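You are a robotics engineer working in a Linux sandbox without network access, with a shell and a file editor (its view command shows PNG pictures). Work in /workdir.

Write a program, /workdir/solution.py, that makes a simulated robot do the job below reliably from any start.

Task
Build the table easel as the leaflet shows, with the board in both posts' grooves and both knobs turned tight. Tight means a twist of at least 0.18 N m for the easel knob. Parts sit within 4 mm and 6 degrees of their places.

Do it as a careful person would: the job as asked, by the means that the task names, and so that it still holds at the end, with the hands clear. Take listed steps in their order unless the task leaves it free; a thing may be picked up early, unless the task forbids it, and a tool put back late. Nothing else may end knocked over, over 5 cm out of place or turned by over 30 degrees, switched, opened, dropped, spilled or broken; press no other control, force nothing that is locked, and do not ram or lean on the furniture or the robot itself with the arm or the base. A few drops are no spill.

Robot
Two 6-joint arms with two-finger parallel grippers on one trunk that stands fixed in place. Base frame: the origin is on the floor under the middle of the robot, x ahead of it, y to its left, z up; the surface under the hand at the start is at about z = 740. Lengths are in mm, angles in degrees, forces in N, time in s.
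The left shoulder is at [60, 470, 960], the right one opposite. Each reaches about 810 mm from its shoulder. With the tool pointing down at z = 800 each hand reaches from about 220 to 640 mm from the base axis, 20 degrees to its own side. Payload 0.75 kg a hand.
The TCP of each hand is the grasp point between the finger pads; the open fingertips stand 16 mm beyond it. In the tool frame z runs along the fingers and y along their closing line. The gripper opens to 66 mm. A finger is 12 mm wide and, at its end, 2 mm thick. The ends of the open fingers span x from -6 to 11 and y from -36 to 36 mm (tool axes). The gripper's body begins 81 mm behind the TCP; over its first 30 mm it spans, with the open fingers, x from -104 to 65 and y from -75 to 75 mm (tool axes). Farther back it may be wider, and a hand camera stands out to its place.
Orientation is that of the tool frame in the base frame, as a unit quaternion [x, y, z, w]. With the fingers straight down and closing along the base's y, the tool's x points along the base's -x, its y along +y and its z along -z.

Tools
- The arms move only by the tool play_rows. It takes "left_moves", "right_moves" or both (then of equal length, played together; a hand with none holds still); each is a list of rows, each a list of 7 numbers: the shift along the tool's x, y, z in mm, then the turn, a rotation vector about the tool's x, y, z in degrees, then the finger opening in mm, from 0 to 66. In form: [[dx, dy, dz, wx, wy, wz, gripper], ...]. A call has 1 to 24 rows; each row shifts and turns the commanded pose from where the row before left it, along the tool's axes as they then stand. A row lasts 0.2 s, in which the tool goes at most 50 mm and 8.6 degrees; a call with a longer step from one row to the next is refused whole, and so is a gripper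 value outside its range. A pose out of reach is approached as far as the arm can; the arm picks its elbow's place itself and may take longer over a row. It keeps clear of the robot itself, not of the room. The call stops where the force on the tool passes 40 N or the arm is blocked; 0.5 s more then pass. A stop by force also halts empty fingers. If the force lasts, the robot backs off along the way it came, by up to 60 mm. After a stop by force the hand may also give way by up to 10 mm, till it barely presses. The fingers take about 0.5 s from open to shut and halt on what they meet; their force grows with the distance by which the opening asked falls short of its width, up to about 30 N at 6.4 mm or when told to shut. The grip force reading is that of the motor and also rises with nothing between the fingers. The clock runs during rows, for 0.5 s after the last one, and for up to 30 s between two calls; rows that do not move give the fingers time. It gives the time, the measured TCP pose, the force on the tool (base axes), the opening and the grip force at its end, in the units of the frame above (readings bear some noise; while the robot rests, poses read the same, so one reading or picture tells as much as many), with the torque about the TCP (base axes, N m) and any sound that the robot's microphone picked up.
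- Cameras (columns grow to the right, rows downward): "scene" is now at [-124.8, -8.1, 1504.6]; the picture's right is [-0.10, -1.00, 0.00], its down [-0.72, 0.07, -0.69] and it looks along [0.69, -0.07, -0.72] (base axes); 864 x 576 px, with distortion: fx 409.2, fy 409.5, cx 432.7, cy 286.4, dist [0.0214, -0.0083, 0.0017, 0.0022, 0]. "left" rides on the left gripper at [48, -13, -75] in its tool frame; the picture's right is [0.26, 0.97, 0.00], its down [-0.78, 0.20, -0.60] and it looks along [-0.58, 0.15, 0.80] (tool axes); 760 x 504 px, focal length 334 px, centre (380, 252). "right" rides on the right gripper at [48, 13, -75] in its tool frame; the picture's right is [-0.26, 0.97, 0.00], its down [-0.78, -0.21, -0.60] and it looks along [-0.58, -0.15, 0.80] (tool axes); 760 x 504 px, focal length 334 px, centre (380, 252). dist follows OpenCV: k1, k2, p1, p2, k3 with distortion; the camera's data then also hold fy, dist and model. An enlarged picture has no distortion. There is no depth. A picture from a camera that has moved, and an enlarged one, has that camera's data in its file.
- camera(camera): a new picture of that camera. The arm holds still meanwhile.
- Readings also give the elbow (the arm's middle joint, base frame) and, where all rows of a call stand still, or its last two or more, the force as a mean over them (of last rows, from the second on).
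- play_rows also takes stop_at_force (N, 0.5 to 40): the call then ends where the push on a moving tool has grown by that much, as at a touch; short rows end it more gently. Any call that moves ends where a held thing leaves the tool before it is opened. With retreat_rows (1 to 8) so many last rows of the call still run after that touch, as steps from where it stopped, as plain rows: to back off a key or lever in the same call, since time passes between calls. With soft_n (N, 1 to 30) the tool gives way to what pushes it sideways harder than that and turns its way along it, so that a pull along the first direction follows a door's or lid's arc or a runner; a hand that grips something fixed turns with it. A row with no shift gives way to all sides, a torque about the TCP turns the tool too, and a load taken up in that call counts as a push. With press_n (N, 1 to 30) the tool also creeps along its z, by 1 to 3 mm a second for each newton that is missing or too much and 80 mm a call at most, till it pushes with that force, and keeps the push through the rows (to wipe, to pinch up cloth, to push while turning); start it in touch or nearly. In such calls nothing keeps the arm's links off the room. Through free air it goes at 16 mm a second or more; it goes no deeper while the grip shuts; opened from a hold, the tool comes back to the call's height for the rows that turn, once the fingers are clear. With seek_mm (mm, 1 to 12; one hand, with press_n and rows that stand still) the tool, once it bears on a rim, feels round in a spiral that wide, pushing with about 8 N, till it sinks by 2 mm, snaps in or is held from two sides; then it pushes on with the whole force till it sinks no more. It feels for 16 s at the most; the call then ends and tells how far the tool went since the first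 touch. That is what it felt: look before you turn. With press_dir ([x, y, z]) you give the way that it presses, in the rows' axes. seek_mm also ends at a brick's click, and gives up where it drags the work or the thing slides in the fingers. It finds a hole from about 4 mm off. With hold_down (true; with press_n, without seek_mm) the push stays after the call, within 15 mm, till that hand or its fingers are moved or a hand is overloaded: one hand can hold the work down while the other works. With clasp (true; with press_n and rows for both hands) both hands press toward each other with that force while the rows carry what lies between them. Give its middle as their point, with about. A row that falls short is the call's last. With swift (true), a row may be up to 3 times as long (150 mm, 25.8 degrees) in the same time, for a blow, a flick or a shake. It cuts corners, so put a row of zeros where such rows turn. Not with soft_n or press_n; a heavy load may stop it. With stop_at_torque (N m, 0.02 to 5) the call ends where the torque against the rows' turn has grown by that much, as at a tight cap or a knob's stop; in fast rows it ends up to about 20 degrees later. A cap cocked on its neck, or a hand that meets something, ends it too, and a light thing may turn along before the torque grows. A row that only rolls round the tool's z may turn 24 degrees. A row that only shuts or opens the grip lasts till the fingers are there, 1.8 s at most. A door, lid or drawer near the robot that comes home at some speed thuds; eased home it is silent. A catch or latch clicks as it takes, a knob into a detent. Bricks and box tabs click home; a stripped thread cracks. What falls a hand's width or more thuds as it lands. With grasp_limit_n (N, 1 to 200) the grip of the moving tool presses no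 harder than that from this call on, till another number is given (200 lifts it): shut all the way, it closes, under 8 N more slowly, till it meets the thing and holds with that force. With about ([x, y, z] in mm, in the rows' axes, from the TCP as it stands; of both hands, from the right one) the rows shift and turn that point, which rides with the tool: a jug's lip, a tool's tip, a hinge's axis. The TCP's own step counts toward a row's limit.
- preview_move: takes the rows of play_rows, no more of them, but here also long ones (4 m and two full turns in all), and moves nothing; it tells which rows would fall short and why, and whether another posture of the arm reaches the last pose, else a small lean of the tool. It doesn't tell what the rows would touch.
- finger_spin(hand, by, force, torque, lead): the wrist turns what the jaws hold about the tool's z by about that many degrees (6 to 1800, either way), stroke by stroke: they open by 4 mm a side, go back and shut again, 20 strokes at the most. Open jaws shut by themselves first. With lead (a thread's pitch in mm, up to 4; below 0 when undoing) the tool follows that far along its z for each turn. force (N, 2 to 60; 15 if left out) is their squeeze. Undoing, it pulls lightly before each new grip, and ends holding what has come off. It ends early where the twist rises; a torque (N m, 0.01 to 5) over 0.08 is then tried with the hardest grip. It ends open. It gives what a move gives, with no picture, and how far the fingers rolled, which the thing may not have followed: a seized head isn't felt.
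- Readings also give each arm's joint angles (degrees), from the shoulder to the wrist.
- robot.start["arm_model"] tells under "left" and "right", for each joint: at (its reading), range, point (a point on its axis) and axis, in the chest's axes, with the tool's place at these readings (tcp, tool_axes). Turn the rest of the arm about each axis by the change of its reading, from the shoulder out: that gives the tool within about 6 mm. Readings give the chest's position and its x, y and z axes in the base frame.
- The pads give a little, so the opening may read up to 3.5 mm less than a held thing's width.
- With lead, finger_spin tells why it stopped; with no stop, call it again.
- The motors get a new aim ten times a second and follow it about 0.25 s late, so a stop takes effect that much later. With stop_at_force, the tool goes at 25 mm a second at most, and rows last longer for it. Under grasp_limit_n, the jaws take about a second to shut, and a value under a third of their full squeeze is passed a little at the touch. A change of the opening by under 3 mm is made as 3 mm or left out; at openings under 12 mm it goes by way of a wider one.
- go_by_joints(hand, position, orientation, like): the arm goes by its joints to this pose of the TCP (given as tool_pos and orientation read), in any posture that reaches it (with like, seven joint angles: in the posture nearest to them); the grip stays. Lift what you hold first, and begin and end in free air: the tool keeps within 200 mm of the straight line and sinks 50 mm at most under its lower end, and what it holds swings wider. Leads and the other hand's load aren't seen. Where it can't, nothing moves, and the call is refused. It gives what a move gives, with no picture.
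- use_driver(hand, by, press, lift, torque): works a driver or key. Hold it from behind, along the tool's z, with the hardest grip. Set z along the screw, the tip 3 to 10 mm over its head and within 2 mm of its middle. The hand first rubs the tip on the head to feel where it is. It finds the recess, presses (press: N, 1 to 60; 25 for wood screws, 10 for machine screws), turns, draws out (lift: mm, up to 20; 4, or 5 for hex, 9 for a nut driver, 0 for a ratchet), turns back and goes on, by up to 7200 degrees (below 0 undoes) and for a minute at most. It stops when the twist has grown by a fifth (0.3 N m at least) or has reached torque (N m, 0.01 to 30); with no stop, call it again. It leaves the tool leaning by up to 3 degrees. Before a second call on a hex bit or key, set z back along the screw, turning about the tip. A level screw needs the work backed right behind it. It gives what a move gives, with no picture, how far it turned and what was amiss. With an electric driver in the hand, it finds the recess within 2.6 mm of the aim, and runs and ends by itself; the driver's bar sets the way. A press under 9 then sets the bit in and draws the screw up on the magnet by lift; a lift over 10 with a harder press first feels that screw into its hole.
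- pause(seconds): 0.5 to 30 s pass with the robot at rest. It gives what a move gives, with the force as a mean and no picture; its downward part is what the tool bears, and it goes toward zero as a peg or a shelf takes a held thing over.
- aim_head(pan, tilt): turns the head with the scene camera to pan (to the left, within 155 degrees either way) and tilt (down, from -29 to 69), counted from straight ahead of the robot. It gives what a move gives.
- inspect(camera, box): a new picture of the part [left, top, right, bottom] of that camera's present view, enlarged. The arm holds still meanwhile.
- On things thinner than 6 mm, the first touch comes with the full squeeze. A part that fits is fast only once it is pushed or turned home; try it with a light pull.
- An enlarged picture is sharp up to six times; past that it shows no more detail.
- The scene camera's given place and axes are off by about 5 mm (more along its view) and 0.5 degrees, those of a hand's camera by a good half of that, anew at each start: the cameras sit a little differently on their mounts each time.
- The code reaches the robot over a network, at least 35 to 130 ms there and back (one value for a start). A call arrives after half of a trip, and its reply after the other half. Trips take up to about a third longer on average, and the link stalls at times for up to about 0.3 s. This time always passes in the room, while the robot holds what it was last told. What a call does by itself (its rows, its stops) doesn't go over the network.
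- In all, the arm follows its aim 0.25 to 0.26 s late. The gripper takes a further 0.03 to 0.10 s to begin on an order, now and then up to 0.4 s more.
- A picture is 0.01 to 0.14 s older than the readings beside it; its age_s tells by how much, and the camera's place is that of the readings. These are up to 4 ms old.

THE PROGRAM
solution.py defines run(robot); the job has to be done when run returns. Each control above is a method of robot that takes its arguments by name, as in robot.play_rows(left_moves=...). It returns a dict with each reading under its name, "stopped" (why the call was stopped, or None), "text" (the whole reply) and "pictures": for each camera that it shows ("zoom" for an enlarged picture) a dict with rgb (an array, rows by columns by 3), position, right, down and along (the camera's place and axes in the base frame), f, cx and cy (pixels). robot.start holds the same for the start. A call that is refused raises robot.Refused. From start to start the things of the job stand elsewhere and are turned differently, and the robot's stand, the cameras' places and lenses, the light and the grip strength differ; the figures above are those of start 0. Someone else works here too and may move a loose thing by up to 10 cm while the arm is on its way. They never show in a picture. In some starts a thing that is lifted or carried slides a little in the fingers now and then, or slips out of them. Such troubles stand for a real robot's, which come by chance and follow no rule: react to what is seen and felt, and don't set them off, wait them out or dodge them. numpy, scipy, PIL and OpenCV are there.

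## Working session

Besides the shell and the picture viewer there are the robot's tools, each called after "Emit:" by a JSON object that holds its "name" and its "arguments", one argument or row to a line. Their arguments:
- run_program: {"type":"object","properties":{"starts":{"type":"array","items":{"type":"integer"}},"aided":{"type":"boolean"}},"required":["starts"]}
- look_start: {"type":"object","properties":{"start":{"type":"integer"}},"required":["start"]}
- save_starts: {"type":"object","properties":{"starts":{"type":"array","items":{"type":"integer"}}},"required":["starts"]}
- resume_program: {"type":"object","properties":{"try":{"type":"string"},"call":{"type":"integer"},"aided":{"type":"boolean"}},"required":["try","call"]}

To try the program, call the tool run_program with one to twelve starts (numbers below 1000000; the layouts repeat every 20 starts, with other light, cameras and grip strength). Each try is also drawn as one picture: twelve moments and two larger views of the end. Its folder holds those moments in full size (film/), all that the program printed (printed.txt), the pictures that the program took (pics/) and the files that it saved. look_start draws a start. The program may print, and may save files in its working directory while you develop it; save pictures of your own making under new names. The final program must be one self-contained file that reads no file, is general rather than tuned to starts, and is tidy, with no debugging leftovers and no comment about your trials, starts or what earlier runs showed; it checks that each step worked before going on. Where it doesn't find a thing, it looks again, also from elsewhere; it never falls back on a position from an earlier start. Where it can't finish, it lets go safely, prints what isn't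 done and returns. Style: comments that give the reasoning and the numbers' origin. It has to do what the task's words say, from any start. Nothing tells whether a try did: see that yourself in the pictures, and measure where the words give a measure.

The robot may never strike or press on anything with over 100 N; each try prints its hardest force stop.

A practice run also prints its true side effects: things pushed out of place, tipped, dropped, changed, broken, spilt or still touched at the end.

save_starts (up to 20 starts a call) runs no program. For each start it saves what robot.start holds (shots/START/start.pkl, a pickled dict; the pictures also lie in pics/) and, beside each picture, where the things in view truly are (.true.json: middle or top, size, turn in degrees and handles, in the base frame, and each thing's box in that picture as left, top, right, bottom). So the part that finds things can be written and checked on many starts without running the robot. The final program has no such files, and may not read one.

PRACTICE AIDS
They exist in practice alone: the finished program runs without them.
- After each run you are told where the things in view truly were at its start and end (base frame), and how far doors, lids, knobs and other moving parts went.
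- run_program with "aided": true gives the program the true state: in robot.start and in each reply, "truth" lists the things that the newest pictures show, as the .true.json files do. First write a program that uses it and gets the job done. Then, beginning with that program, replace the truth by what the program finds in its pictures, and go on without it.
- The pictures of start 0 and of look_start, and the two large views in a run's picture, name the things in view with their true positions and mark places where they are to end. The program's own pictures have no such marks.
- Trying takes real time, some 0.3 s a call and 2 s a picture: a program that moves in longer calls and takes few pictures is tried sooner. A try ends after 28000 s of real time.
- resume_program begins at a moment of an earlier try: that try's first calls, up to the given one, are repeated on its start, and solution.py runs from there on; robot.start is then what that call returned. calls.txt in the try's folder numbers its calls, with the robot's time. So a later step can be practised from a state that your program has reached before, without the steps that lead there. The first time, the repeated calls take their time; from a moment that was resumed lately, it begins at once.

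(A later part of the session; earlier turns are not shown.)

Emit:
{"name": "run_program", "arguments": {
  "starts": [340,341,342,343,344,345,346,347,348,349,350,354],
  "aided": true
}}

```text
start 340: the program ran to its end; ended at 1272 s after 788 calls; force stops 0; side effects: none; picture: runs/030_start340/film.png
truly, at the start (base frame, mm): easel base middle [418.0, -96.0, 755.0], turned -93.0 degrees; roll fork middle [348.0, 205.0, 750.0], turned -91.0 degrees; grooved post middle [462.0, -314.0, 755.0], turned -51.0 degrees; water cup middle [355.0, 338.0, 771.0], turned -95.0 degrees; roll fork middle [342.0, 137.0, 750.0], turned -98.0 degrees; grooved post middle [462.0, -368.0, 755.0], turned -51.0 degrees; water cup middle [349.0, 266.0, 771.0], turned -95.0 degrees; easel board middle [501.0, 225.0, 758.0], turned -95.0 degrees; easel rail middle [462.0, -426.0, 750.0], turned 1.0 degrees; paper roll middle [458.0, -504.0, 767.0], turned 1.0 degrees; easel knob middle [309.0, -349.0, 754.0], turned 91.0 degrees; easel knob middle [310.0, -429.0, 754.0], turned 91.0 degrees; easel tray middle [441.0, 230.0, 748.0], turned -95.0 degrees; easel tray middle [432.0, -418.0, 752.0], turned -89.0 degrees
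truly, at the end (base frame, mm): easel base middle [344.0, -46.0, 755.0], turned -90.0 degrees; grooved post middle [344.0, 54.0, 849.0], turned -90.0 degrees; water cup middle [291.0, -128.0, 775.0], turned -9.0 degrees; grooved post middle [345.0, -145.0, 849.0], turned 90.0 degrees; water cup middle [291.0, 36.0, 775.0], turned 125.0 degrees; easel board middle [344.0, -45.0, 848.0], turned 90.0 degrees; easel rail middle [345.0, -46.0, 934.0], turned -90.0 degrees; easel knob middle [345.0, -145.0, 950.0], turned 86.0 degrees; easel knob middle [344.0, 54.0, 950.0], turned -106.0 degrees; easel tray middle [432.0, -418.0, 752.0], turned -89.0 degrees
The easel is built.
calls 781 wall 2365 s

start 341: the program ran to its end; ended at 1344 s after 868 calls; force stops 0; side effects: none; picture: runs/030_start341/film.png
truly, at the start (base frame, mm): easel base middle [453.0, -17.0, 755.0], turned 5.0 degrees; roll fork middle [362.0, 266.0, 750.0], turned -77.0 degrees; grooved post middle [471.0, -206.0, 755.0], turned -59.0 degrees; water cup middle [338.0, 397.0, 771.0], turned -81.0 degrees; roll fork middle [372.0, 199.0, 750.0], turned -84.0 degrees; grooved post middle [471.0, -260.0, 755.0], turned -59.0 degrees; water cup middle [349.0, 325.0, 771.0], turned -81.0 degrees; easel board middle [506.0, 321.0, 758.0], turned -81.0 degrees; easel rail middle [470.0, -318.0, 750.0], turned 0.0 degrees; paper roll middle [465.0, -396.0, 767.0], turned 0.0 degrees; easel knob middle [318.0, -240.0, 754.0], turned 90.0 degrees; easel knob middle [303.0, -400.0, 754.0], turned 38.0 degrees; easel tray middle [447.0, 312.0, 748.0], turned -81.0 degrees; easel tray middle [440.0, -310.0, 752.0], turned -90.0 degrees
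truly, at the end (base frame, mm): easel base middle [344.0, -6.0, 755.0], turned -90.0 degrees; grooved post middle [343.0, -106.0, 849.0], turned 89.0 degrees; water cup middle [292.0, 76.0, 775.0], turned 122.0 degrees; grooved post middle [344.0, 94.0, 849.0], turned -91.0 degrees; water cup middle [290.0, -88.0, 775.0], turned 123.0 degrees; easel board middle [343.0, -5.0, 848.0], turned 90.0 degrees; easel rail middle [344.0, -6.0, 934.0], turned -90.0 degrees; easel knob middle [343.0, -107.0, 950.0], turned -39.0 degrees; easel knob middle [344.0, 94.0, 950.0], turned -69.0 degrees; easel tray middle [444.0, 310.0, 748.0], turned -81.0 degrees; easel tray middle [440.0, -310.0, 752.0], turned -90.0 degrees
The easel is built.
calls 860 wall 2274 s

start 342: the program ran to its end; ended at 1298 s after 815 calls; force stops 0; side effects: none; picture: runs/030_start342/film.png
truly, at the start (base frame, mm): easel base middle [425.0, -73.0, 755.0], turned -86.0 degrees; roll fork middle [367.0, 220.0, 750.0], turned -86.0 degrees; grooved post middle [471.0, -256.0, 755.0], turned -59.0 degrees; water cup middle [364.0, 353.0, 771.0], turned -90.0 degrees; roll fork middle [366.0, 152.0, 750.0], turned -93.0 degrees; grooved post middle [471.0, -310.0, 755.0], turned -59.0 degrees; water cup middle [363.0, 281.0, 771.0], turned -90.0 degrees; easel board middle [518.0, 251.0, 758.0], turned -90.0 degrees; easel rail middle [470.0, -368.0, 750.0], turned 0.0 degrees; paper roll middle [465.0, -446.0, 767.0], turned 0.0 degrees; easel knob middle [318.0, -290.0, 754.0], turned 90.0 degrees; easel knob middle [306.0, -447.0, 754.0], turned 152.0 degrees; easel tray middle [440.0, -360.0, 752.0], turned -90.0 degrees; easel tray middle [458.0, 252.0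, 748.0], turned -90.0 degrees
truly, at the end (base frame, mm): easel base middle [349.0, -25.0, 755.0], turned -91.0 degrees; grooved post middle [350.0, 75.0, 849.0], turned -91.0 degrees; water cup middle [297.0, 58.0, 775.0], turned 112.0 degrees; grooved post middle [347.0, -124.0, 849.0], turned 88.0 degrees; water cup middle [294.0, -105.0, 775.0], turned -27.0 degrees; easel board middle [348.0, -24.0, 848.0], turned 89.0 degrees; easel rail middle [349.0, -25.0, 934.0], turned -91.0 degrees; easel knob middle [347.0, -124.0, 950.0], turned 48.0 degrees; easel knob middle [350.0, 75.0, 950.0], turned 48.0 degrees; easel tray middle [440.0, -360.0, 752.0], turned -90.0 degrees
The easel is built.
calls 807 wall 2138 s

start 343: the program ran to its end; ended at 1374 s after 892 calls; force stops 0; side effects: none; picture: runs/030_start343/film.png
truly, at the start (base frame, mm): easel base middle [393.0, -9.0, 755.0], turned 80.0 degrees; roll fork middle [362.0, 300.0, 750.0], turned -86.0 degrees; grooved post middle [487.0, -226.0, 755.0], turned -65.0 degrees; water cup middle [359.0, 432.0, 771.0], turned -90.0 degrees; roll fork middle [361.0, 232.0, 750.0], turned -93.0 degrees; grooved post middle [482.0, -280.0, 755.0], turned -65.0 degrees; water cup middle [358.0, 361.0, 771.0], turned -90.0 degrees; easel board middle [513.0, 331.0, 758.0], turned -90.0 degrees; easel rail middle [475.0, -337.0, 750.0], turned -6.0 degrees; paper roll middle [463.0, -415.0, 767.0], turned -6.0 degrees; easel knob middle [331.0, -245.0, 754.0], turned 84.0 degrees; easel knob middle [301.0, -400.0, 754.0], turned -180.0 degrees; easel tray middle [453.0, 332.0, 748.0], turned -90.0 degrees; easel tray middle [446.0, -327.0, 752.0], turned -96.0 degrees
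truly, at the end (base frame, mm): easel base middle [346.0, 3.0, 755.0], turned -89.0 degrees; grooved post middle [347.0, -97.0, 849.0], turned 90.0 degrees; water cup middle [293.0, 84.0, 775.0], turned 86.0 degrees; grooved post middle [345.0, 102.0, 849.0], turned -90.0 degrees; water cup middle [294.0, -80.0, 775.0], turned 80.0 degrees; easel board middle [346.0, 3.0, 848.0], turned 90.0 degrees; easel rail middle [347.0, 2.0, 934.0], turned -89.0 degrees; easel knob middle [347.0, -97.0, 950.0], turned 24.0 degrees; easel knob middle [345.0, 102.0, 950.0], turned 78.0 degrees; easel tray middle [446.0, -327.0, 752.0], turned -96.0 degrees; easel tray middle [449.0, 331.0, 748.0], turned -90.0 degrees
The easel is built.
calls 887 wall 2288 s

start 344: the program ran to its end; ended at 1241 s after 819 calls; force stops 0; side effects: none; picture: runs/030_start344/film.png
truly, at the start (base frame, mm): easel base middle [447.0, -62.0, 755.0], turned -100.0 degrees; roll fork middle [344.0, 240.0, 750.0], turned -84.0 degrees; grooved post middle [479.0, -258.0, 755.0], turned -53.0 degrees; water cup middle [335.0, 373.0, 771.0], turned -88.0 degrees; roll fork middle [346.0, 172.0, 750.0], turned -91.0 degrees; grooved post middle [478.0, -312.0, 755.0], turned -53.0 degrees; water cup middle [338.0, 301.0, 771.0], turned -88.0 degrees; easel board middle [493.0, 278.0, 758.0], turned -88.0 degrees; easel rail middle [476.0, -370.0, 750.0], turned -1.0 degrees; paper roll middle [470.0, -448.0, 767.0], turned -1.0 degrees; easel knob middle [323.0, -298.0, 754.0], turned -161.0 degrees; easel knob middle [324.0, -369.0, 754.0], turned 89.0 degrees; easel tray middle [433.0, 276.0, 748.0], turned -88.0 degrees; easel tray middle [446.0, -361.0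, 752.0], turned -91.0 degrees
truly, at the end (base frame, mm): easel base middle [346.0, -7.0, 755.0], turned -90.0 degrees; grooved post middle [346.0, 93.0, 849.0], turned -90.0 degrees; water cup middle [292.0, -88.0, 775.0], turned 93.0 degrees; grooved post middle [345.0, -107.0, 849.0], turned 89.0 degrees; water cup middle [293.0, 75.0, 775.0], turned 111.0 degrees; easel board middle [346.0, -6.0, 848.0], turned 90.0 degrees; easel rail middle [346.0, -8.0, 934.0], turned 90.0 degrees; easel knob middle [346.0, 93.0, 950.0], turned 78.0 degrees; easel knob middle [345.0, -107.0, 950.0], turned 16.0 degrees; easel tray middle [446.0, -361.0, 752.0], turned -91.0 degrees; easel tray middle [431.0, 276.0, 748.0], turned -88.0 degrees
The easel is built.
calls 810 wall 1974 s

start 345: the program ran to its end; ended at 1405 s after 881 calls; force stops 0; side effects: none; picture: runs/030_start345/film.png
truly, at the start (base frame, mm): easel base middle [379.0, -62.0, 755.0], turned -88.0 degrees; roll fork middle [351.0, 236.0, 750.0], turned -89.0 degrees; grooved post middle [472.0, -258.0, 755.0], turned -61.0 degrees; water cup middle [353.0, 369.0, 771.0], turned -93.0 degrees; roll fork middle [348.0, 168.0, 750.0], turned -96.0 degrees; grooved post middle [471.0, -312.0, 755.0], turned -61.0 degrees; water cup middle [350.0, 297.0, 771.0], turned -93.0 degrees; easel board middle [504.0, 262.0, 758.0], turned -93.0 degrees; easel rail middle [469.0, -370.0, 750.0], turned -1.0 degrees; paper roll middle [462.0, -448.0, 767.0], turned -1.0 degrees; easel knob middle [318.0, -289.0, 754.0], turned 89.0 degrees; easel knob middle [301.0, -456.0, 754.0], turned -79.0 degrees; easel tray middle [439.0, -361.0, 752.0], turned -91.0 degrees;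 easel tray middle [444.0, 265.0, 748.0], turned -93.0 degrees
truly, at the end (base frame, mm): easel base middle [348.0, -15.0, 755.0], turned -91.0 degrees; grooved post middle [349.0, 84.0, 849.0], turned -91.0 degrees; water cup middle [293.0, -97.0, 775.0], turned 19.0 degrees; grooved post middle [346.0, -115.0, 849.0], turned 89.0 degrees; water cup middle [296.0, 67.0, 775.0], turned 111.0 degrees; easel board middle [347.0, -15.0, 848.0], turned 89.0 degrees; easel rail middle [348.0, -15.0, 934.0], turned -90.0 degrees; easel knob middle [346.0, -114.0, 951.0], turned -113.0 degrees; easel knob middle [349.0, 84.0, 950.0], turned 166.0 degrees; easel tray middle [439.0, -361.0, 752.0], turned -91.0 degrees; easel tray middle [441.0, 266.0, 748.0], turned -93.0 degrees
The easel is built.
calls 873 wall 2666 s

start 346: the program ran to its end; ended at 1313 s after 847 calls; force stops 0; side effects: none; picture: runs/030_start346/film.png
truly, at the start (base frame, mm): easel base middle [456.0, 53.0, 755.0], turned -1.0 degrees; roll fork middle [374.0, 328.0, 750.0], turned -89.0 degrees; grooved post middle [460.0, -146.0, 755.0], turned -48.0 degrees; water cup middle [376.0, 461.0, 771.0], turned -93.0 degrees; roll fork middle [371.0, 260.0, 750.0], turned -96.0 degrees; grooved post middle [463.0, -200.0, 755.0], turned -48.0 degrees; water cup middle [373.0, 389.0, 771.0], turned -93.0 degrees; easel board middle [527.0, 354.0, 758.0], turned -93.0 degrees; easel rail middle [465.0, -258.0, 750.0], turned 3.0 degrees; paper roll middle [465.0, -336.0, 767.0], turned 3.0 degrees; easel knob middle [309.0, -188.0, 754.0], turned 93.0 degrees; easel knob middle [314.0, -268.0, 754.0], turned 93.0 degrees; easel tray middle [467.0, 357.0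, 748.0], turned -93.0 degrees; easel tray middle [435.0, -251.0, 752.0], turned -87.0 degrees; leaflet middle [749.0, -31.0, 873.0], turned -94.0 degrees
truly, at the end (base frame, mm): easel base middle [342.0, 30.0, 755.0], turned -90.0 degrees; grooved post middle [343.0, -70.0, 849.0], turned 90.0 degrees; water cup middle [289.0, 111.0, 775.0], turned 91.0 degrees; grooved post middle [342.0, 130.0, 849.0], turned -90.0 degrees; water cup middle [290.0, -53.0, 775.0], turned 89.0 degrees; easel board middle [342.0, 30.0, 848.0], turned 90.0 degrees; easel rail middle [343.0, 29.0, 934.0], turned 90.0 degrees; easel knob middle [343.0, -70.0, 950.0], turned -73.0 degrees; easel knob middle [342.0, 130.0, 950.0], turned -42.0 degrees; easel tray middle [466.0, 357.0, 748.0], turned -93.0 degrees; easel tray middle [435.0, -251.0, 752.0], turned -87.0 degrees
The easel is built.
calls 839 wall 2310 s

start 347: the program ran to its end; ended at 1396 s after 901 calls; force stops 0; side effects: none; picture: runs/030_start347/film.png
truly, at the start (base frame, mm): easel base middle [405.0, -83.0, 755.0], turned -5.0 degrees; roll fork middle [324.0, 222.0, 750.0], turned -81.0 degrees; grooved post middle [433.0, -262.0, 755.0], turned -59.0 degrees; water cup middle [309.0, 353.0, 771.0], turned -85.0 degrees; roll fork middle [329.0, 154.0, 750.0], turned -88.0 degrees; grooved post middle [432.0, -316.0, 755.0], turned -59.0 degrees; water cup middle [315.0, 282.0, 771.0], turned -85.0 degrees; easel board middle [472.0, 266.0, 758.0], turned -85.0 degrees; easel rail middle [429.0, -374.0, 750.0], turned -2.0 degrees; paper roll middle [421.0, -451.0, 767.0], turned -2.0 degrees; easel knob middle [279.0, -291.0, 754.0], turned 88.0 degrees; easel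 knob middle [268.0, -424.0, 754.0], turned -77.0 degrees; easel tray middle [399.0, -365.0, 752.0], turned -92.0 degrees; easel tray middle [412.0, 261.0, 748.0], turned -85.0 degrees; leaflet middle [702.0, -104.0, 873.0], turned -90.0 degrees
truly, at the end (base frame, mm): easel base middle [312.0, -28.0, 755.0], turned -90.0 degrees; grooved post middle [312.0, 72.0, 849.0], turned -91.0 degrees; water cup middle [260.0, 54.0, 775.0], turned 117.0 degrees; grooved post middle [312.0, -128.0, 849.0], turned 89.0 degrees; water cup middle [259.0, -110.0, 775.0], turned 97.0 degrees; easel board middle [312.0, -27.0, 848.0], turned 90.0 degrees; easel rail middle [313.0, -28.0, 934.0], turned 90.0 degrees; easel knob middle [312.0, -128.0, 950.0], turned -48.0 degrees; easel knob middle [312.0, 72.0, 950.0], turned -162.0 degrees; easel tray middle [399.0, -365.0, 752.0], turned -92.0 degrees; easel tray middle [408.0, 261.0, 748.0], turned -86.0 degrees
The easel is built.
calls 896 wall 2412 s

start 348: the program ran to its end; ended at 1288 s after 868 calls; force stops 0; side effects: none; picture: runs/030_start348/film.png
truly, at the start (base frame, mm): easel base middle [453.0, 44.0, 755.0], turned -168.0 degrees; roll fork middle [346.0, 347.0, 750.0], turned -81.0 degrees; grooved post middle [479.0, -163.0, 755.0], turned -61.0 degrees; water cup middle [331.0, 479.0, 771.0], turned -85.0 degrees; roll fork middle [353.0, 279.0, 750.0], turned -88.0 degrees; grooved post middle [476.0, -217.0, 755.0], turned -61.0 degrees; water cup middle [337.0, 407.0, 771.0], turned -85.0 degrees; easel board middle [494.0, 393.0, 758.0], turned -85.0 degrees; easel rail middle [476.0, -289.0, 750.0], turned 168.0 degrees; paper roll middle [463.0, -353.0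, 767.0], turned -3.0 degrees; easel knob middle [325.0, -189.0, 754.0], turned 87.0 degrees; easel knob middle [316.0, -321.0, 754.0], turned -36.0 degrees; easel tray middle [434.0, 388.0, 748.0], turned -85.0 degrees; easel tray middle [443.0, -266.0, 752.0], turned -93.0 degrees
truly, at the end (base frame, mm): easel base middle [345.0, 24.0, 755.0], turned -89.0 degrees; grooved post middle [346.0, -76.0, 849.0], turned 89.0 degrees; water cup middle [291.0, 105.0, 775.0], turned 100.0 degrees; grooved post middle [344.0, 124.0, 849.0], turned -90.0 degrees; water cup middle [293.0, -59.0, 775.0], turned 95.0 degrees; easel board middle [345.0, 25.0, 848.0], turned 91.0 degrees; easel rail middle [345.0, 24.0, 934.0], turned -89.0 degrees; easel knob middle [346.0, -76.0, 950.0], turned -40.0 degrees; easel knob middle [344.0, 124.0, 950.0], turned -162.0 degrees; easel tray middle [431.0, 388.0, 748.0], turned -85.0 degrees; easel tray middle [443.0, -266.0, 752.0], turned -93.0 degrees
The easel is built.
calls 859 wall 2167 s

start 349: the program ran to its end; ended at 1237 s after 807 calls; force stops 0; side effects: none; picture: runs/030_start349/film.png
truly, at the start (base frame, mm): easel base middle [476.0, -2.0, 755.0], turned -93.0 degrees; roll fork middle [403.0, 288.0, 750.0], turned -77.0 degrees; grooved post middle [521.0, -206.0, 755.0], turned -60.0 degrees; water cup middle [378.0, 419.0, 771.0], turned -81.0 degrees; roll fork middle [415.0, 221.0, 750.0], turned -84.0 degrees; grooved post middle [521.0, -260.0, 755.0], turned -60.0 degrees; water cup middle [390.0, 348.0, 771.0], turned -81.0 degrees; easel board middle [547.0, 345.0, 758.0], turned -81.0 degrees; easel rail middle [520.0, -318.0, 750.0], turned 0.0 degrees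; paper roll middle [515.0, -396.0, 767.0], turned 0.0 degrees; easel knob middle [368.0, -240.0, 754.0], turned 90.0 degrees; easel knob middle [368.0, -424.0, 754.0], turned -92.0 degrees; easel tray middle [488.0, 336.0, 748.0], turned -81.0 degrees; easel tray middle [490.0, -310.0, 752.0], turned -90.0 degrees
truly, at the end (base frame, mm): easel base middle [382.0, -1.0, 755.0], turned -89.0 degrees; grooved post middle [383.0, -101.0, 849.0], turned 90.0 degrees; water cup middle [328.0, 81.0, 775.0], turned 146.0 degrees; grooved post middle [381.0, 99.0, 849.0], turned -89.0 degrees; water cup middle [329.0, -83.0, 775.0], turned 147.0 degrees; easel board middle [382.0, 0.0, 848.0], turned 90.0 degrees; easel rail middle [382.0, -2.0, 934.0], turned 90.0 degrees; easel knob middle [381.0, 99.0, 950.0], turned 20.0 degrees; easel knob middle [383.0, -101.0, 950.0], turned 140.0 degrees; easel tray middle [487.0, 335.0, 748.0], turned -81.0 degrees; easel tray middle [490.0, -310.0, 752.0], turned -90.0 degrees
The easel is built.
calls 799 wall 2005 s

start 350: the program ran to its end; ended at 1459 s after 973 calls; force stops 0; side effects: none; picture: runs/030_start350/film.png
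truly, at the start (base frame, mm): easel base middle [502.0, -8.0, 755.0], turned 13.0 degrees; roll fork middle [409.0, 270.0, 750.0], turned -81.0 degrees; grooved post middle [525.0, -213.0, 755.0], turned -52.0 degrees; water cup middle [393.0, 402.0, 771.0], turned -85.0 degrees; roll fork middle [415.0, 203.0, 750.0], turned -88.0 degrees; grooved post middle [525.0, -267.0, 755.0], turned -52.0 degrees; water cup middle [399.0, 330.0, 771.0], turned -85.0 degrees; easel board middle [556.0, 316.0, 758.0], turned -85.0 degrees; easel rail middle [523.0, -325.0, 750.0], turned 0.0 degrees; paper roll middle [517.0, -403.0, 767.0], turned 0.0 degrees; easel knob middle [372.0, -245.0, 754.0], turned 90.0 degrees; easel knob middle [371.0, -325.0, 754.0], turned 90.0 degrees; easel tray middle [497.0, 311.0, 748.0], turned -85.0 degrees
truly, at the end (base frame, mm): easel base middle [399.0, -5.0, 755.0], turned -90.0 degrees; grooved post middle [398.0, -105.0, 849.0], turned 89.0 degrees; water cup middle [347.0, 78.0, 775.0], turned 147.0 degrees; grooved post middle [400.0, 95.0, 849.0], turned -90.0 degrees; water cup middle [345.0, -86.0, 775.0], turned 99.0 degrees; easel board middle [399.0, -4.0, 848.0], turned 89.0 degrees; easel rail middle [398.0, -6.0, 934.0], turned 89.0 degrees; easel knob middle [398.0, -105.0, 950.0], turned -71.0 degrees; easel knob middle [400.0, 95.0, 950.0], turned -38.0 degrees; easel tray middle [492.0, 311.0, 748.0], turned -85.0 degrees
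The easel is built.
calls 966 wall 2413 s

start 354: the program ran to its end; ended at 1275 s after 815 calls; force stops 0; side effects: none; picture: runs/030_start354/film.png
truly, at the start (base frame, mm): easel base middle [465.0, -54.0, 755.0], turned -81.0 degrees; roll fork middle [347.0, 254.0, 750.0], turned -91.0 degrees; grooved post middle [468.0, -253.0, 755.0], turned -50.0 degrees; water cup middle [355.0, 387.0, 771.0], turned -95.0 degrees; roll fork middle [341.0, 187.0, 750.0], turned -98.0 degrees; grooved post middle [469.0, -307.0, 755.0], turned -50.0 degrees; water cup middle [349.0, 315.0, 771.0], turned -95.0 degrees; easel board middle [501.0, 273.0, 758.0], turned -95.0 degrees; easel rail middle [469.0, -365.0, 750.0], turned 1.0 degrees; paper roll middle [465.0, -443.0, 767.0], turned 1.0 degrees; easel knob middle [316.0, -290.0, 754.0], turned 91.0 degrees; easel knob middle [317.0, -370.0, 754.0], turned 91.0 degrees; easel tray middle [441.0, 279.0, 748.0], turned -95.0 degrees; easel tray middle [439.0, -358.0, 752.0], turned -89.0 degrees; leaflet middle [784.0, -55.0, 873.0], turned -81.0 degrees
truly, at the end (base frame, mm): easel base middle [345.0, -6.0, 755.0], turned -91.0 degrees; grooved post middle [347.0, 94.0, 849.0], turned -91.0 degrees; water cup middle [293.0, 76.0, 775.0], turned 107.0 degrees; grooved post middle [344.0, -106.0, 849.0], turned 88.0 degrees; water cup middle [292.0, -87.0, 775.0], turned 105.0 degrees; easel board middle [345.0, -5.0, 848.0], turned 89.0 degrees; easel rail middle [346.0, -7.0, 934.0], turned 89.0 degrees; easel knob middle [344.0, -106.0, 950.0], turned 106.0 degrees; easel knob middle [347.0, 94.0, 950.0], turned -44.0 degrees; easel tray middle [439.0, -358.0, 752.0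], turned -89.0 degrees; easel tray middle [437.0, 281.0, 748.0], turned -96.0 degrees
The easel is built.
calls 808 wall 2060 s
```

```bash
cd /workdir; ls runs | grep ^030; cp -r src dev/src_v9; python3 dev/brief.py $(ls runs | grep ^030) | cut -c1-260 | head -150
```

```text
030_start340
030_start341
030_start342
030_start343
030_start344
030_start345
030_start346
030_start347
030_start348
030_start349
030_start350
030_start354
== 030_start340
[65] base [344.9 -45.6] -89.7 wanted [344.7 -46.1] -89.9
[68] right fork -> right fork 9.1 left: {fork F} <75 TROUBLE advance the fork isn't where it was expected > {fork T}
[82] right fork -> right fork 13.7 left: L9 s-0 END 0.2/-0.4 1°
[120] left fork -> left fork 5.3 left: L12 s-1 END 0.4/-0.0 0°
[159] paper roll -> paper roll 2.1 right: S16 p15 s1 END 0.9/0.6 0°
[198] left post -> left post 5.2 right: {post T} {post T} L11 s-0 END 0.2/0.4 0° {fork T}
[236] right post -> socket 7.7 right: L11 s1 END 0.0/-0.1 0° {fork T}
[277] right post -> right post 1.3 right: L9 s0 END 0.1/-0.5 0° {fork T}
[316] board -> board 18.5 left: S153 p148 s118 s93 s65 s38 s12 s2 END 1.2/0.9 0°
[380] rail -> rail 4.8 right: S18 p15 s2 s2 END 0.6/1.2 2°
[423] left knob -> left knob 2.6 right: S0 p0 END 0.1/0.2 1° <471 spun 0 6.5 0.03 155 31.5 0.86> <478 spun 1 5.9 0.02 154 31.5 1.72> <487 spun 2 5.0 0.04 154 32.0 2.58> <495 spun 3 4.1 0.05 154 31.5 3.44> <503 spun 4 3.1 0.06 154 31.2 4.29> <512 spun 5 2.3 0.0
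[557] right knob -> right knob 0.3 right: S2 p0 END 0.3/0.3 0° {post T} <603 spun 0 5.7 0.06 154 32.0 0.86> <611 spun 1 4.9 0.07 154 31.5 1.72> <619 spun 2 4.2 0.03 154 31.2 2.58> <628 spun 3 3.5 0.07 154 31.8 3.43> <635 spun 4 2.6 0.04 154 32.0 4.29> <643 spu
[691] right cup -> right cup 10.0 left: S20 p20 u14 s-0 END 0.5/0.1 0° {post T}
[734] left cup -> left cup 4.4 left: S20 p20 u13 s-1 END 0.1/0.3 0°
  LEAN [  0.46   0.34 164.98] [ 99.83   0.36 170.22] [-99.53   0.02 170.03]
== 030_start341
[79] base [351.5  -0.1] -90.0 wanted [351.8   0. ] -89.9
[82] right fork -> right fork 7.8 left: L9 s-0 END 0.3/-0.4 0°
[119] left fork -> left fork 6.6 left: {RELOC left 0 0.6 [-0.26  0.53  0.32 -1.03  0.12 -0.23]} {fork F} <125 TROUBLE advance the fork isn't where it was expected > {fork F} <130 lost fork [378.75 203.27 749.87] False> <132 found fork [353.53 262.25 750.  ] [-
[132] left fork -> left fork 6.5 left: L11 s0 END 0.1/-0.3 0°
[171] paper roll -> paper roll 2.4 right: S15 p14 s1 END 1.0/0.1 0°
[211] left post -> left post 3.9 right: L10 s-0 END 0.5/-0.4 0°
[251] right post -> socket 6.3 right: L18 p17 s12 s12 {post T} <293 TROUBLE advance the post isn't where it was expected > {post T}
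[299] right post -> right post 1.9 right: L10 s0 END 0.0/-0.8 1°
[337] board -> board 16.4 left: S156 p153 s127 s100 s74 s46 s20 s1 END 0.8/0.8 0°
[395] rail -> rail 5.4 right: S20 p17 S21 p18 s3 s3 p2 END 0.5/1.3 1°
[455] left knob -> left knob 3.6 right: S5 p1 END 0.2/0.6 0° {post T} <504 spun 0 6.5 0.03 154 31.2 0.86> <512 spun 1 5.8 -0.04 154 31.9 1.72> <520 spun 2 4.9 0.03 154 31.9 2.58> <530 spun 3 4.0 0.02 154 31.5 3.43> <538 spun 4 3.3 0.02 154 31.5 4.29> <548 spun
[592] right knob -> right knob 0.1 right: S4 p4 S3 p3 S2 p-0 END 0.4/-0.7 1° {post T} <669 spun 0 5.2 0.04 155 31.9 0.86> <676 spun 1 4.5 0.03 154 31.5 1.72> <683 spun 2 3.7 0.01 154 31.9 2.58> <690 spun 3 2.8 0.02 154 31.9 3.44> <697 spun 4 2.0 0.03 154 31.5 
[751] right cup -> right cup 7.8 left: S19 p18 s-1 END 0.6/-0.6 1° {post T}
[795] left cup -> left cup 5.2 left: S21 p22 S20 p20 u15 s-1 END 0.2/0.0 0° {post T}
  LEAN [  0.51   0.73 164.59] [-99.38   0.83 169.91] [101.06   0.64 169.24] {post T}
== 030_start342
[64] base [342.3 -24.8 ] -91.2 wanted [344.5  -24.3] -89.9
[67] right fork -> right fork 9.0 left: {RELOC left 67 0.63 [ 0.2  -0.53  1.28  1.4  -1.03  0.25]} {RELOC left 102 0.66 [-0.39  0.28  0.28 -0.43 -0.55  0.08]} {RELOC left -70 0.53 [ 1.91  9.44 -2.97 -1.64  2.95 -1.95]} L10 s0 END 0.2/-0.2 1° {fork T} {cup T fr
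[108] left fork -> left fork 11.0 left: L21 p21 S21 p16 s-0 END 0.2/-0.2 0°
[162] paper roll -> paper roll 2.5 right: S16 p15 s0 END 0.6/-0.2 0°
[202] left post -> left post 4.2 right: L17 s-0 END 0.4/-0.6 0°
[243] right post -> socket 6.9 right: L18 p17 s12 s12 END 0.3/-0.0 1°
[287] right post -> right post 1.2 right: L10 s0 END 0.2/-0.0 1°
[325] board -> board 16.6 left: S152 s128 s105 s81 s58 s33 s9 s2 s2 p2 s2 END 0.9/0.7 0°
[399] rail -> rail 6.4 right: S16 s1 END 0.4/0.9 2°
[438] left knob -> left knob 3.8 right: S0 p0 END 0.4/0.0 1° {post T} <486 spun 0 6.8 0.05 154 31.0 0.86> <494 spun 1 6.2 0.06 155 31.9 1.72> <503 spun 2 5.4 0.05 154 31.9 2.58> <510 spun 3 4.5 0.05 154 31.3 3.43> <519 spun 4 3.7 0.03 154 31.6 4.29> <526 spun 
[575] right knob -> right knob 0.1 right: S1 p-1 END 0.4/-0.8 1° <625 spun 0 5.2 0.06 154 31.9 0.86> <633 spun 1 4.5 0.0 154 31.9 1.72> <640 spun 2 3.5 0.02 154 31.0 2.58> <648 spun 3 2.6 0.04 154 31.9 3.43> <657 spun 4 1.7 0.02 154 31.9 4.29> <664 spun 5 0.9 
[721] right cup -> right cup 10.8 left: S20 p21 u17 p17 s-0 END 0.7/-0.4 0°
[767] left cup -> left cup 4.3 left: S20 p19 s-1 END 0.3/0.2 0°
  LEAN [  0.97   0.45 164.31] [100.32   0.31 169.42] [-99.01  -0.16 170.04]
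== 030_start343
[71] base [385.5  12.2] -3.6 wanted [388.3   9.7 ] -5.3
[110] base [340.8   1.2] -89.3 wanted [340.3   0.  ] -89.9
[113] right fork -> right fork 7.4 left: L11 s-0 END 0.3/-0.3 1°
[149] left fork -> left fork 7.2 left: L10 s0 END 0.2/0.0 0°
[186] paper roll -> paper roll 2.5 right: S16 p15 u12 s1 END 0.4/0.4 0°
[229] left post -> left post 4.7 right: L13 s-1 END 0.1/-0.7 0°
[268] right post -> socket 7.0 right: L10 s0 END 0.3/0.3 0°
[307] right post -> right post 1.3 right: L10 s-0 END 0.1/-0.5 0°
[347] board -> board 16.5 left: {board T} S159 p159 S157 p156 u150 s127 s103 s81 s59 s38 s18 s1 s1 END 0.9/1.0 0°
[435] rail -> rail 5.8 right: S22 p16 s1 END 0.5/0.6 2°
[475] left knob -> left knob 4.4 right: S4 p4 S1 p0 END 0.4/0.5 1° {post T} <537 spun 0 6.4 0.04 154 31.0 0.86> <544 spun 1 6.1 0.06 154 31.7 1.72> <552 spun 2 5.3 0.0 154 32.0 2.58> <561 spun 3 4.4 0.09 154 31.4 3.44> <569 spun 4 3.5 0.05 154 31.4 4.29> <576 
[622] right knob -> right knob 0.1 right: S1 p0 END 0.1/-0.8 0° <673 spun 0 5.2 0.02 154 31.7 0.86> <681 spun 1 4.5 0.03 154 32.0 1.72> <689 spun 2 3.7 0.06 154 31.0 2.58> <698 spun 3 2.8 0.05 154 31.4 3.43> <706 spun 4 1.8 0.04 154 32.0 4.29> <714 spun 5 1.0 
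[772] right cup -> right cup 8.1 left: S23 p22 S21 p20 u15 u15 s-3 END 0.2/-0.0 0° {post T}
[834] left cup -> left cup 4.7 left: S20 p20 u13 s-1 END 0.1/0.4 0° {post T} {post T}
  LEAN [  1.    -0.26 164.82] [100.31  -0.8  169.88] [-98.83  -0.85 170.36] {post T} {post T}
== 030_start344
[67] base [341.6  -1.6] -90.2 wanted [341.5  -0.5] -89.9
[70] right fork -> right fork 8.1 left: L8 s-0 END 0.2/-0.5 1°
[106] left fork -> left fork 7.5 left: L14 s-1 END 0.2/0.1 0°
[147] paper roll -> paper roll 2.4 right: S18 p18 S17 p16 u7 s0 END 0.8/-0.1 0°
[202] left post -> left post 5.0 right: {post T} L11 s-0 END 0.1/-0.1 0°
[242] right post -> socket 7.5 right: L12 s-1 END 0.6/-0.6 0°
[281] right post -> right post 1.3 right: L10 s-0 END 0.1/-0.3 1°
[321] board -> board 18.3 left: S156 p151 s126 s101 s75 s48 s23 s1 END 0.1/0.7 0°
[387] rail -> rail 5.8 right: S20 p18 s1 END 0.7/-0.0 2°
[426] left knob -> left knob 3.7 right: S2 p0 END 0.1/-0.0 1° <475 spun 0 6.4 0.02 154 31.3 0.86> <482 spun 1 5.8 -0.01 154 31.5 1.72> <492 spun 2 5.0 0.02 154 32.0 2.58> <502 spun 3 4.3 0.01 154 31.5 3.43> <510 spun 4 3.5 0.02 155 31.3 4.29> <519 spun 5 2.9 0
[566] right knob -> right knob 0.1 right: {RELOC right 313 0.86 [-11.53 -13.7    9.46  -1.15  -0.25  -1.01]} {knob F} {RELOC right 871 0.88 [  4.32  18.97 -14.32   1.88   1.52   2.27]} S2 p1 END 0.2/-0.6 0° <617 spun 0 5.3 0.03 154 32.0 0.86> <625 spun 1 4.5 0
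[707] right cup -> right cup 9.5 left: S22 p21 S21 p19 u19 p17 s-0 END 0.2/0.1 1°
[763] left cup -> left cup 4.4 left: S20 p19 u12 s-0 END 0.3/0.0 0°
  LEAN [  0.7   -1.14 164.8 ] [100.15  -1.35 169.7 ] [-99.65  -1.39 170.13] {post T} {post T}
== 030_start345
[64] base [353.0 -15.6] -90.9 wanted [355.7 -14.6] -89.9
[67] right fork -> right fork 8.4 left: L9 s0 END 0.4/-0.0 0°
[105] left fork -> left fork 7.2 left: L12 s0 END 0.3/-0.2 0°
[143] paper roll -> paper roll 2.6 right: S19 p19 S21 S15 p13 s0 END 0.6/-0.1 0°
[205] left post -> left post 4.9 right: L12 s0 END 0.1/-0.2 1°
[244] right post -> socket 8.0 right: L11 s-0 END 0.3/-0.4 0°
[285] right post -> right post 1.3 right: L10 s0 END 0.1/0.0 1°
[327] board -> board 17.9 left: S158 p155 s129 s107 s85 s62 s41 s19 s1 END 2.6/0.9 1°
[393] rail -> rail 4.5 right: S18 p13 s1 s0 END 0.5/0.3 2° {post T}
[439] left knob -> left knob 3.8 right: S1 p-1 END 0.4/-0.6 1° {post T} <493 spun 0 5.0 -0.01 154 31.1 0.86> <500 spun 1 4.4 0.01 154 31.8 1.72> <510 spun 2 3.7 -0.0 154 31.8 2.58> <517 spun 3 2.6 0.01 155 31.1 3.44> <524 spun 4 1.8 0.06 154 31.5 4.3> <532 spu
[584] right knob -> right knob 0.2 right: S-0 p-0 END 0.3/-0.2 0° {post T} <637 spun 0 5.6 0.07 155 31.8 0.86> <646 spun 1 4.6 0.08 154 31.8 1.72> <653 spun 2 3.7 0.05 154 31.1 2.57> <661 spun 3 2.9 0.06 154 31.5 3.43> <668 spun 4 1.9 0.07 154 31.8 4.29> <677 
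[721] right cup -> right cup 7.6 left: <735 TROUBLE advance no free way for the left arm > {post T} <742 TROUBLE advance no free way for the left arm > {post T} {post T} <749 TROUBLE advance no free way for the left arm > {post T} {post T} {post T}
[761] put down -> tray: S2 s-1 END 0.6/-0.1 0° {post T}
[779] right cup -> right cup 10.8 left: S21 p19 u16 s-1 END 0.2/0.1 1° {post T} {post T}
[822] left cup -> left cup 5.3 left: S20 p19 u15 s0 END 0.3/0.3 0° {post T}
  LEAN [ -0.44  -0.17 164.77] [-99.8   -0.57 169.88] [ 99.2    0.1  169.63] {post T}
== 030_start346
[70] base [385.4  60.6 ] -34.8 wanted [383.4  56.  ] -36.5
[106] base [336.5  31.3] -89.6 wanted [335.4  29.3] -89.9
[109] right fork -> right fork 6.2 left: L11 s-0 END 0.6/-0.5 1°
[145] left fork -> left fork 6.8 left: L12 s0 END 0.3/-0.2 0°
[183] paper roll -> paper roll 3.5 right: S14 p11 s1 s1 END 1.4/0.7 0°
[227] left post -> left post 4.4 right: L9 s0 END 0.2/-0.5 0°
[266] right post -> socket 7.7 right: L13 s0 END 0.6/-0.6 0°
[304] right post -> right post 1.3 right: L12 s0 END 0.1/0.0 0°
[343] board -> board 15.9 left: S154 p153 s129 s105 s80 s57 s33 s10 s1 END 0.9/0.7 0°
[411] rail -> rail 6.9 right: S21 p17 s3 s2 END 0.4/1.1 2°
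[454] left knob -> left knob 4.5 right: S4 p4 S4 p0 END 0.4/-0.0 0° <518 spun 0 6.2 0.08 154 31.2 0.86> <527 spun 1 5.3 0.03 154 31.5 1.72> <535 spun 2 4.6 0.06 155 31.9 2.58> <542 spun 3 3.9 0.03 154 31.5 3.44> <550 spun 4 3.0 0.04 154 31.2 4.29> <558 spun 5 
[607] right knob -> right knob 0.1 right: S-1 p-1 END 0.4/-0.8 0° <652 spun 0 5.3 0.03 154 31.9 0.86> <660 spun 1 4.2 0.02 154 31.5 1.72> <670 spun 2 3.3 0.0 155 31.2 2.57> <680 spun 3 2.4 0.02 154 31.9 3.43> <687 spun 4 1.8 0.03 154 31.9 4.29> <695 spun 5 1.0
[752] right cup -> right cup 4.9 left: S20 p19 u14 s-0 END 0.1/0.2 0°
[797] left cup -> left cup 4.7 left: S19 p19 s-0 END 0.2/0.3 0°
  LEAN [  0.32  -0.41 165.3 ] [-99.61  -0.46 169.98] [ 99.81  -0.83 170.4 ]
== 030_start347
[78] base [321.5 -28.7] -90.0 wanted [318.7 -27.7] -89.9
[81] right fork -> right fork 8.3 left: L13 s0 END 0.2/-0.1 0°
[118] left fork -> left fork 6.0 left: L13 s11 s10 {RELOC left 143 1.0 [-6.48 10.52  1.36 -2.28 -0.05 -0.96]} {RELOC left 272 0.9 [-1.49  4.54 -1.84  1.98  0.48 -0.47]} END 0.1/0.1 0°
[164] paper roll -> paper roll 2.1 right: S19 p18 S15 p12 s0 END 1.1/-0.1 0°
[220] left post -> left post 4.0 right: L12 s-0 END 0.1/-0.3 0°
[261] right post -> socket 7.0 right: L10 s-1 END 0.3/-0.3 0°
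[300] right post -> right post 1.2 right: L9 s-0 END 0.1/-0.3 1°
[342] board -> board 17.0 left: S154 p151 s124 s97 s71 s44 s17 s1 END 0.1/0.6 0°
[405] rail -> rail 5.3 right: S22 p18 s1 END 0.7/0.2 2°
[444] left knob -> left knob 2.6 right: S6 S5 p0 END 0.1/-0.2 0° <507 spun 0 6.1 0.05 155 31.5 0.86> <514 spun 1 5.9 0.04 154 31.4 1.72> <524 spun 2 5.0 0.04 154 31.9 2.57> <534 spun 3 3.9 0.04 154 32.1 3.43> <544 spun 4 3.3 0.04 154 31.4 4.29> <552 spun 5 2.4
[597] right knob -> right knob 0.1 right: S0 p-0 END 0.3/-0.3 0° {post T} <649 spun 0 5.0 0.03 155 32.1 0.86> <659 spun 1 4.1 0.02 154 31.8 1.72> <666 spun 2 3.0 0.03 154 31.2 2.57> <674 spun 3 2.4 0.02 154 31.8 3.43> <681 spun 4 1.6 0.08 154 32.1 4.29> <691 s
[752] right cup -> left cup 10.0 left: S21 p21 S20 p20 u19 p18 s-1 END 0.3/0.3 0° {post T}
[809] right cup -> right cup 5.5 right: S19 p17 s-1 END 0.2/-0.1 0°
[854] left cup -> left cup 4.5 left: S19 p17 s-0 END 0.3/0.3 0° {post T}
  LEAN [  0.65   0.18 164.87] [100.74  -0.36 169.64] [-98.97  -0.25 170.41]
== 030_start348
[79] base [336.0  17.8 ] -90.0 wanted [334.8   15.4] -89.9
[82] right fork -> right fork 7.2 left: L9 s-0 END 0.2/-0.5 1°
[118] left fork -> left fork 7.1 left: L12 s-0 END 0.3/0.1 0°
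[157] paper roll -> paper roll 3.6 right: S16 p15 s1 END 1.4/0.3 0°
[197] left post -> left post 4.5 right: L16 s0 END 0.3/0.0 0°
[237] right post -> socket 7.1 right: L12 s-1 END 0.4/-0.7 1°
[277] right post -> right post 1.2 right: L10 s-0 END 0.1/-0.3 0°
[317] board -> board 16.8 left: S156 p153 u147 s123 s99 s76 s53 s31 s8 s1 END 0.8/0.4 0°
[389] rail -> rail 6.7 right: S22 p17 s1 END 0.4/0.9 2°
[429] left knob -> left knob 4.4 right: S4 p4 S5 p5 S5 p5 S3 p0 END 0.5/0.3 1° {post T} <518 spun 0 6.3 0.06 154 31.2 0.86> <525 spun 1 5.6 0.04 154 31.5 1.72> <533 spun 2 4.9 0.04 154 31.9 2.58> <541 spun 3 4.0 0.06 154 31.4 3.44> <550 spun 4 3.0 0.02 154 31.
[608] right knob -> right knob 0.0 right: S2 p-0 END 0.2/-0.4 1° <658 spun 0 5.4 0.06 154 31.9 0.86> <667 spun 1 4.7 0.05 154 31.5 1.71> <677 spun 2 3.7 0.06 154 31.2 2.57> <687 spun 3 2.7 0.05 154 31.7 3.43> <696 spun 4 1.8 0.03 154 31.9 4.29> <705 spun 5 0.8
[766] right cup -> right cup 5.9 left: S21 p19 u18 p17 s-0 END 0.2/-0.2 0° {post T}
[814] left cup -> left cup 4.9 left: S20 p20 u16 s-0 END 0.2/0.3 0° {post T}
  LEAN [  0.17   0.21 164.79] [100.3    0.71 169.47] [-99.5   -0.05 170.24] {post T}
== 030_start349
[66] base [383.4   0.8 ] -89.8 wanted [387.7   0.  ] -89.9
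[69] right fork -> right fork 8.4 left: L10 s-0 END 0.1/-0.0 0°
[105] left fork -> left fork 7.0 left: L10 s0 END 0.2/0.1 0°
[144] paper roll -> paper roll 4.3 right: S16 p15 s-0 END 0.9/0.2 0° {roll T}
[185] left post -> left post 8.1 right: L13 s0 END 0.1/-0.3 1° {roll T} {fork T}
[229] right post -> socket 8.1 right: L19 p19 u14 s1 END 0.3/0.2 1° {roll T}
[275] right post -> right post 1.4 right: L11 s0 END 0.3/-0.2 1° {roll T}
```

```bash
cd /workdir; for d in runs/030_*; do echo $d; grep -h "TROUBLE\|STOPPED\|SOUND\|refind\|relocate\|  lost\|TIGHT\|LEAN\|put down" $d/notes.txt | grep -v "refind post True" | cut -c1-150; done
```

```text
runs/030_start340
[75]    refind fork False [-13.   -16.13  -0.74   0.03  -0.06   8.98]  0.15
[75] TROUBLE advance the fork isn't where it was expected 
[82]    refind fork True [-21.13 -20.37  -1.29  -0.7    0.6   -1.99]  0.86
[236]    refind fork True [ 1.04 -0.11  0.03 -0.13 -1.09  0.02]  0.95
[277]    refind fork True [ 0.05 -0.49  0.24 -0.84  0.3  -0.12]  0.95
[316]    refind fork True [-0.11  1.2   0.06  0.63 -0.4   0.05]  1.0
[554] TIGHT 2 0.5 6.05 [0.1  0.12 0.1  0.13 0.09 0.09 0.13]
[687] TIGHT 2 -0.1 6.05 [0.11 0.1  0.12 0.15 0.1  0.17 0.11]
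[780] LEAN [  0.46   0.34 164.98] [ 99.83   0.36 170.22] [-99.53   0.02 170.03]
runs/030_start341
[125]    relocate left 0 0.6 [-0.26  0.53  0.32 -1.03  0.12 -0.23]
[125]    refind fork False [ 12.29 -14.36   0.55  -0.    -0.06   2.76]  0.1
[125] TROUBLE advance the fork isn't where it was expected 
[130]    refind fork False [-11.72  17.73   0.1   -0.01  -0.01  -1.82]  0.12
[130]    lost fork [378.75 203.27 749.87] False
[293] TROUBLE advance the post isn't where it was expected 
[589] TIGHT 2 0.4 6.04 [0.08 0.05 0.07 0.09 0.05 0.06 0.11]
[747] TIGHT 2 -0.9 6.05 [0.12 0.1  0.08 0.1  0.12 0.11 0.1 ]
[858] LEAN [  0.51   0.73 164.59] [-99.38   0.83 169.91] [101.06   0.64 169.24]
runs/030_start342
[74]    relocate left 67 0.63 [ 0.2  -0.53  1.28  1.4  -1.03  0.25]
[78]    relocate left 102 0.66 [-0.39  0.28  0.28 -0.43 -0.55  0.08]
[84]    relocate left -70 0.53 [ 1.91  9.44 -2.97 -1.64  2.95 -1.95]
[107]    refind fork True [ 2.86 -8.41  0.42 -0.82 -0.67 -0.13]  0.99
[108]    refind cup True [19.58  6.76  7.21  0.32 -0.16  2.9 ] free 1.0
[572] TIGHT 2 0.7 6.04 [0.09 0.07 0.09 0.11 0.14 0.11 0.11]
[718] TIGHT 2 -1.0 6.03 [0.15 0.1  0.1  0.11 0.12 0.13 0.12]
[806] LEAN [  0.97   0.45 164.31] [100.32   0.31 169.42] [-99.01  -0.16 170.04]
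runs/030_start343
[375]    refind board True [-3.11  0.25  4.49 -1.83  0.09 -1.02]  0.96
[618] TIGHT 2 0.8 6.04 [0.09 0.09 0.08 0.1  0.11 0.11 0.11]
[768] TIGHT 2 -0.4 6.05 [0.11 0.11 0.13 0.11 0.1  0.11 0.11]
[884] LEAN [  1.    -0.26 164.82] [100.31  -0.8  169.88] [-98.83  -0.85 170.36]
runs/030_start344
[563] TIGHT 2 0.7 6.05 [0.1  0.1  0.12 0.04 0.05 0.1  0.09]
[580]    relocate right 313 0.86 [-11.53 -13.7    9.46  -1.15  -0.25  -1.01]
[580]    refind knob False [ 0.66  0.05 -0.26  0.58 -4.63 -0.02]  0.38
[586]    relocate right 871 0.88 [  4.32  18.97 -14.32   1.88   1.52   2.27]
[703] TIGHT 2 -0.9 6.04 [0.13 0.08 0.08 0.09 0.12 0.1  0.08]
[807] LEAN [  0.7   -1.14 164.8 ] [100.15  -1.35 169.7 ] [-99.65  -1.39 170.13]
runs/030_start345
[580] TIGHT 2 -0.9 6.05 [0.12 0.08 0.04 0.03 0.08 0.07 0.06]
[717] TIGHT 2 -0.0 5.99 [0.05 0.09 0.07 0.13 0.13 0.11 0.09]
[735] TROUBLE advance no free way for the left arm 
[742] TROUBLE advance no free way for the left arm 
[749] TROUBLE advance no free way for the left arm 
[761] PLAN put down -> tray []
[871] LEAN [ -0.44  -0.17 164.77] [-99.8   -0.57 169.88] [ 99.2    0.1  169.63]
runs/030_start346
[604] TIGHT 2 0.2 6.05 [0.09 0.07 0.07 0.13 0.06 0.05 0.12]
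[749] TIGHT 2 -0.3 6.04 [0.1  0.12 0.11 0.11 0.08 0.12 0.1 ]
[838] LEAN [  0.32  -0.41 165.3 ] [-99.61  -0.46 169.98] [ 99.81  -0.83 170.4 ]
runs/030_start347
[156]    relocate left 143 1.0 [-6.48 10.52  1.36 -2.28 -0.05 -0.96]
[162]    relocate left 272 0.9 [-1.49  4.54 -1.84  1.98  0.48 -0.47]
[594] TIGHT 2 0.3 6.04 [0.09 0.12 0.09 0.09 0.1  0.08 0.07]
[749] TIGHT 2 -0.8 6.1 [0.13 0.08 0.08 0.06 0.09 0.07 0.08]
[895] LEAN [  0.65   0.18 164.87] [100.74  -0.36 169.64] [-98.97  -0.25 170.41]
runs/030_start348
[604] TIGHT 2 0.5 6.04 [0.1  0.04 0.1  0.14 0.1  0.12 0.1 ]
[762] TIGHT 2 -0.9 6.04 [0.09 0.08 0.11 0.08 0.1  0.09 0.1 ]
[857] LEAN [  0.17   0.21 164.79] [100.3    0.71 169.47] [-99.5   -0.05 170.24]
runs/030_start349
[185]    refind roll True [-0.09 -0.29  0.39  0.22  0.17  0.13]  0.98
[228]    refind roll True [-0.18  0.52 -0.73  0.07 -0.01 -0.02]  0.99
[229]    refind fork True [-0.12 -0.46  0.14 -0.3   0.17  1.35]  0.84
[275]    refind roll True [-0.05  0.27 -0.4   0.04 -0.21 -0.21]  1.0
[313]    refind roll True [-0.21 -0.02 -0.04 -0.06 -0.02 -0.  ]  1.0
[575] TIGHT 2 0.2 6.05 [0.12 0.09 0.09 0.1  0.08 0.06 0.08]
[710] TIGHT 2 0.3 6.04 [0.09 0.07 0.08 0.13 0.12 0.11 0.07]
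[797] LEAN [  0.39   0.14 165.1 ] [-100.01    0.07  169.91] [ 99.82  -0.17 170.6 ]
runs/030_start350
[57] STOPPED play_rows stopped in row 6 (left hand): the held thing left the tool; the commanded pose is now the measured one
[719] TIGHT 2 0.8 6.05 [0.1  0.09 0.09 0.1  0.09 0.1  0.1 ]
[874] TIGHT 2 -0.7 6.06 [0.13 0.12 0.09 0.08 0.12 0.1  0.05]
[965] LEAN [  0.62  -0.12 164.31] [-99.46  -0.26 170.12] [ 99.99   0.19 169.55]
runs/030_start354
[555] TIGHT 2 0.6 6.05 [0.13 0.1  0.05 0.09 0.09 0.13 0.09]
[706] TIGHT 2 -0.8 6.05 [0.08 0.07 0.08 0.07 0.03 0.1  0.07]
[806] LEAN [  0.49   0.03 164.39] [-99.6   -0.15 169.88] [ 99.83  -0.12 169.68]
```

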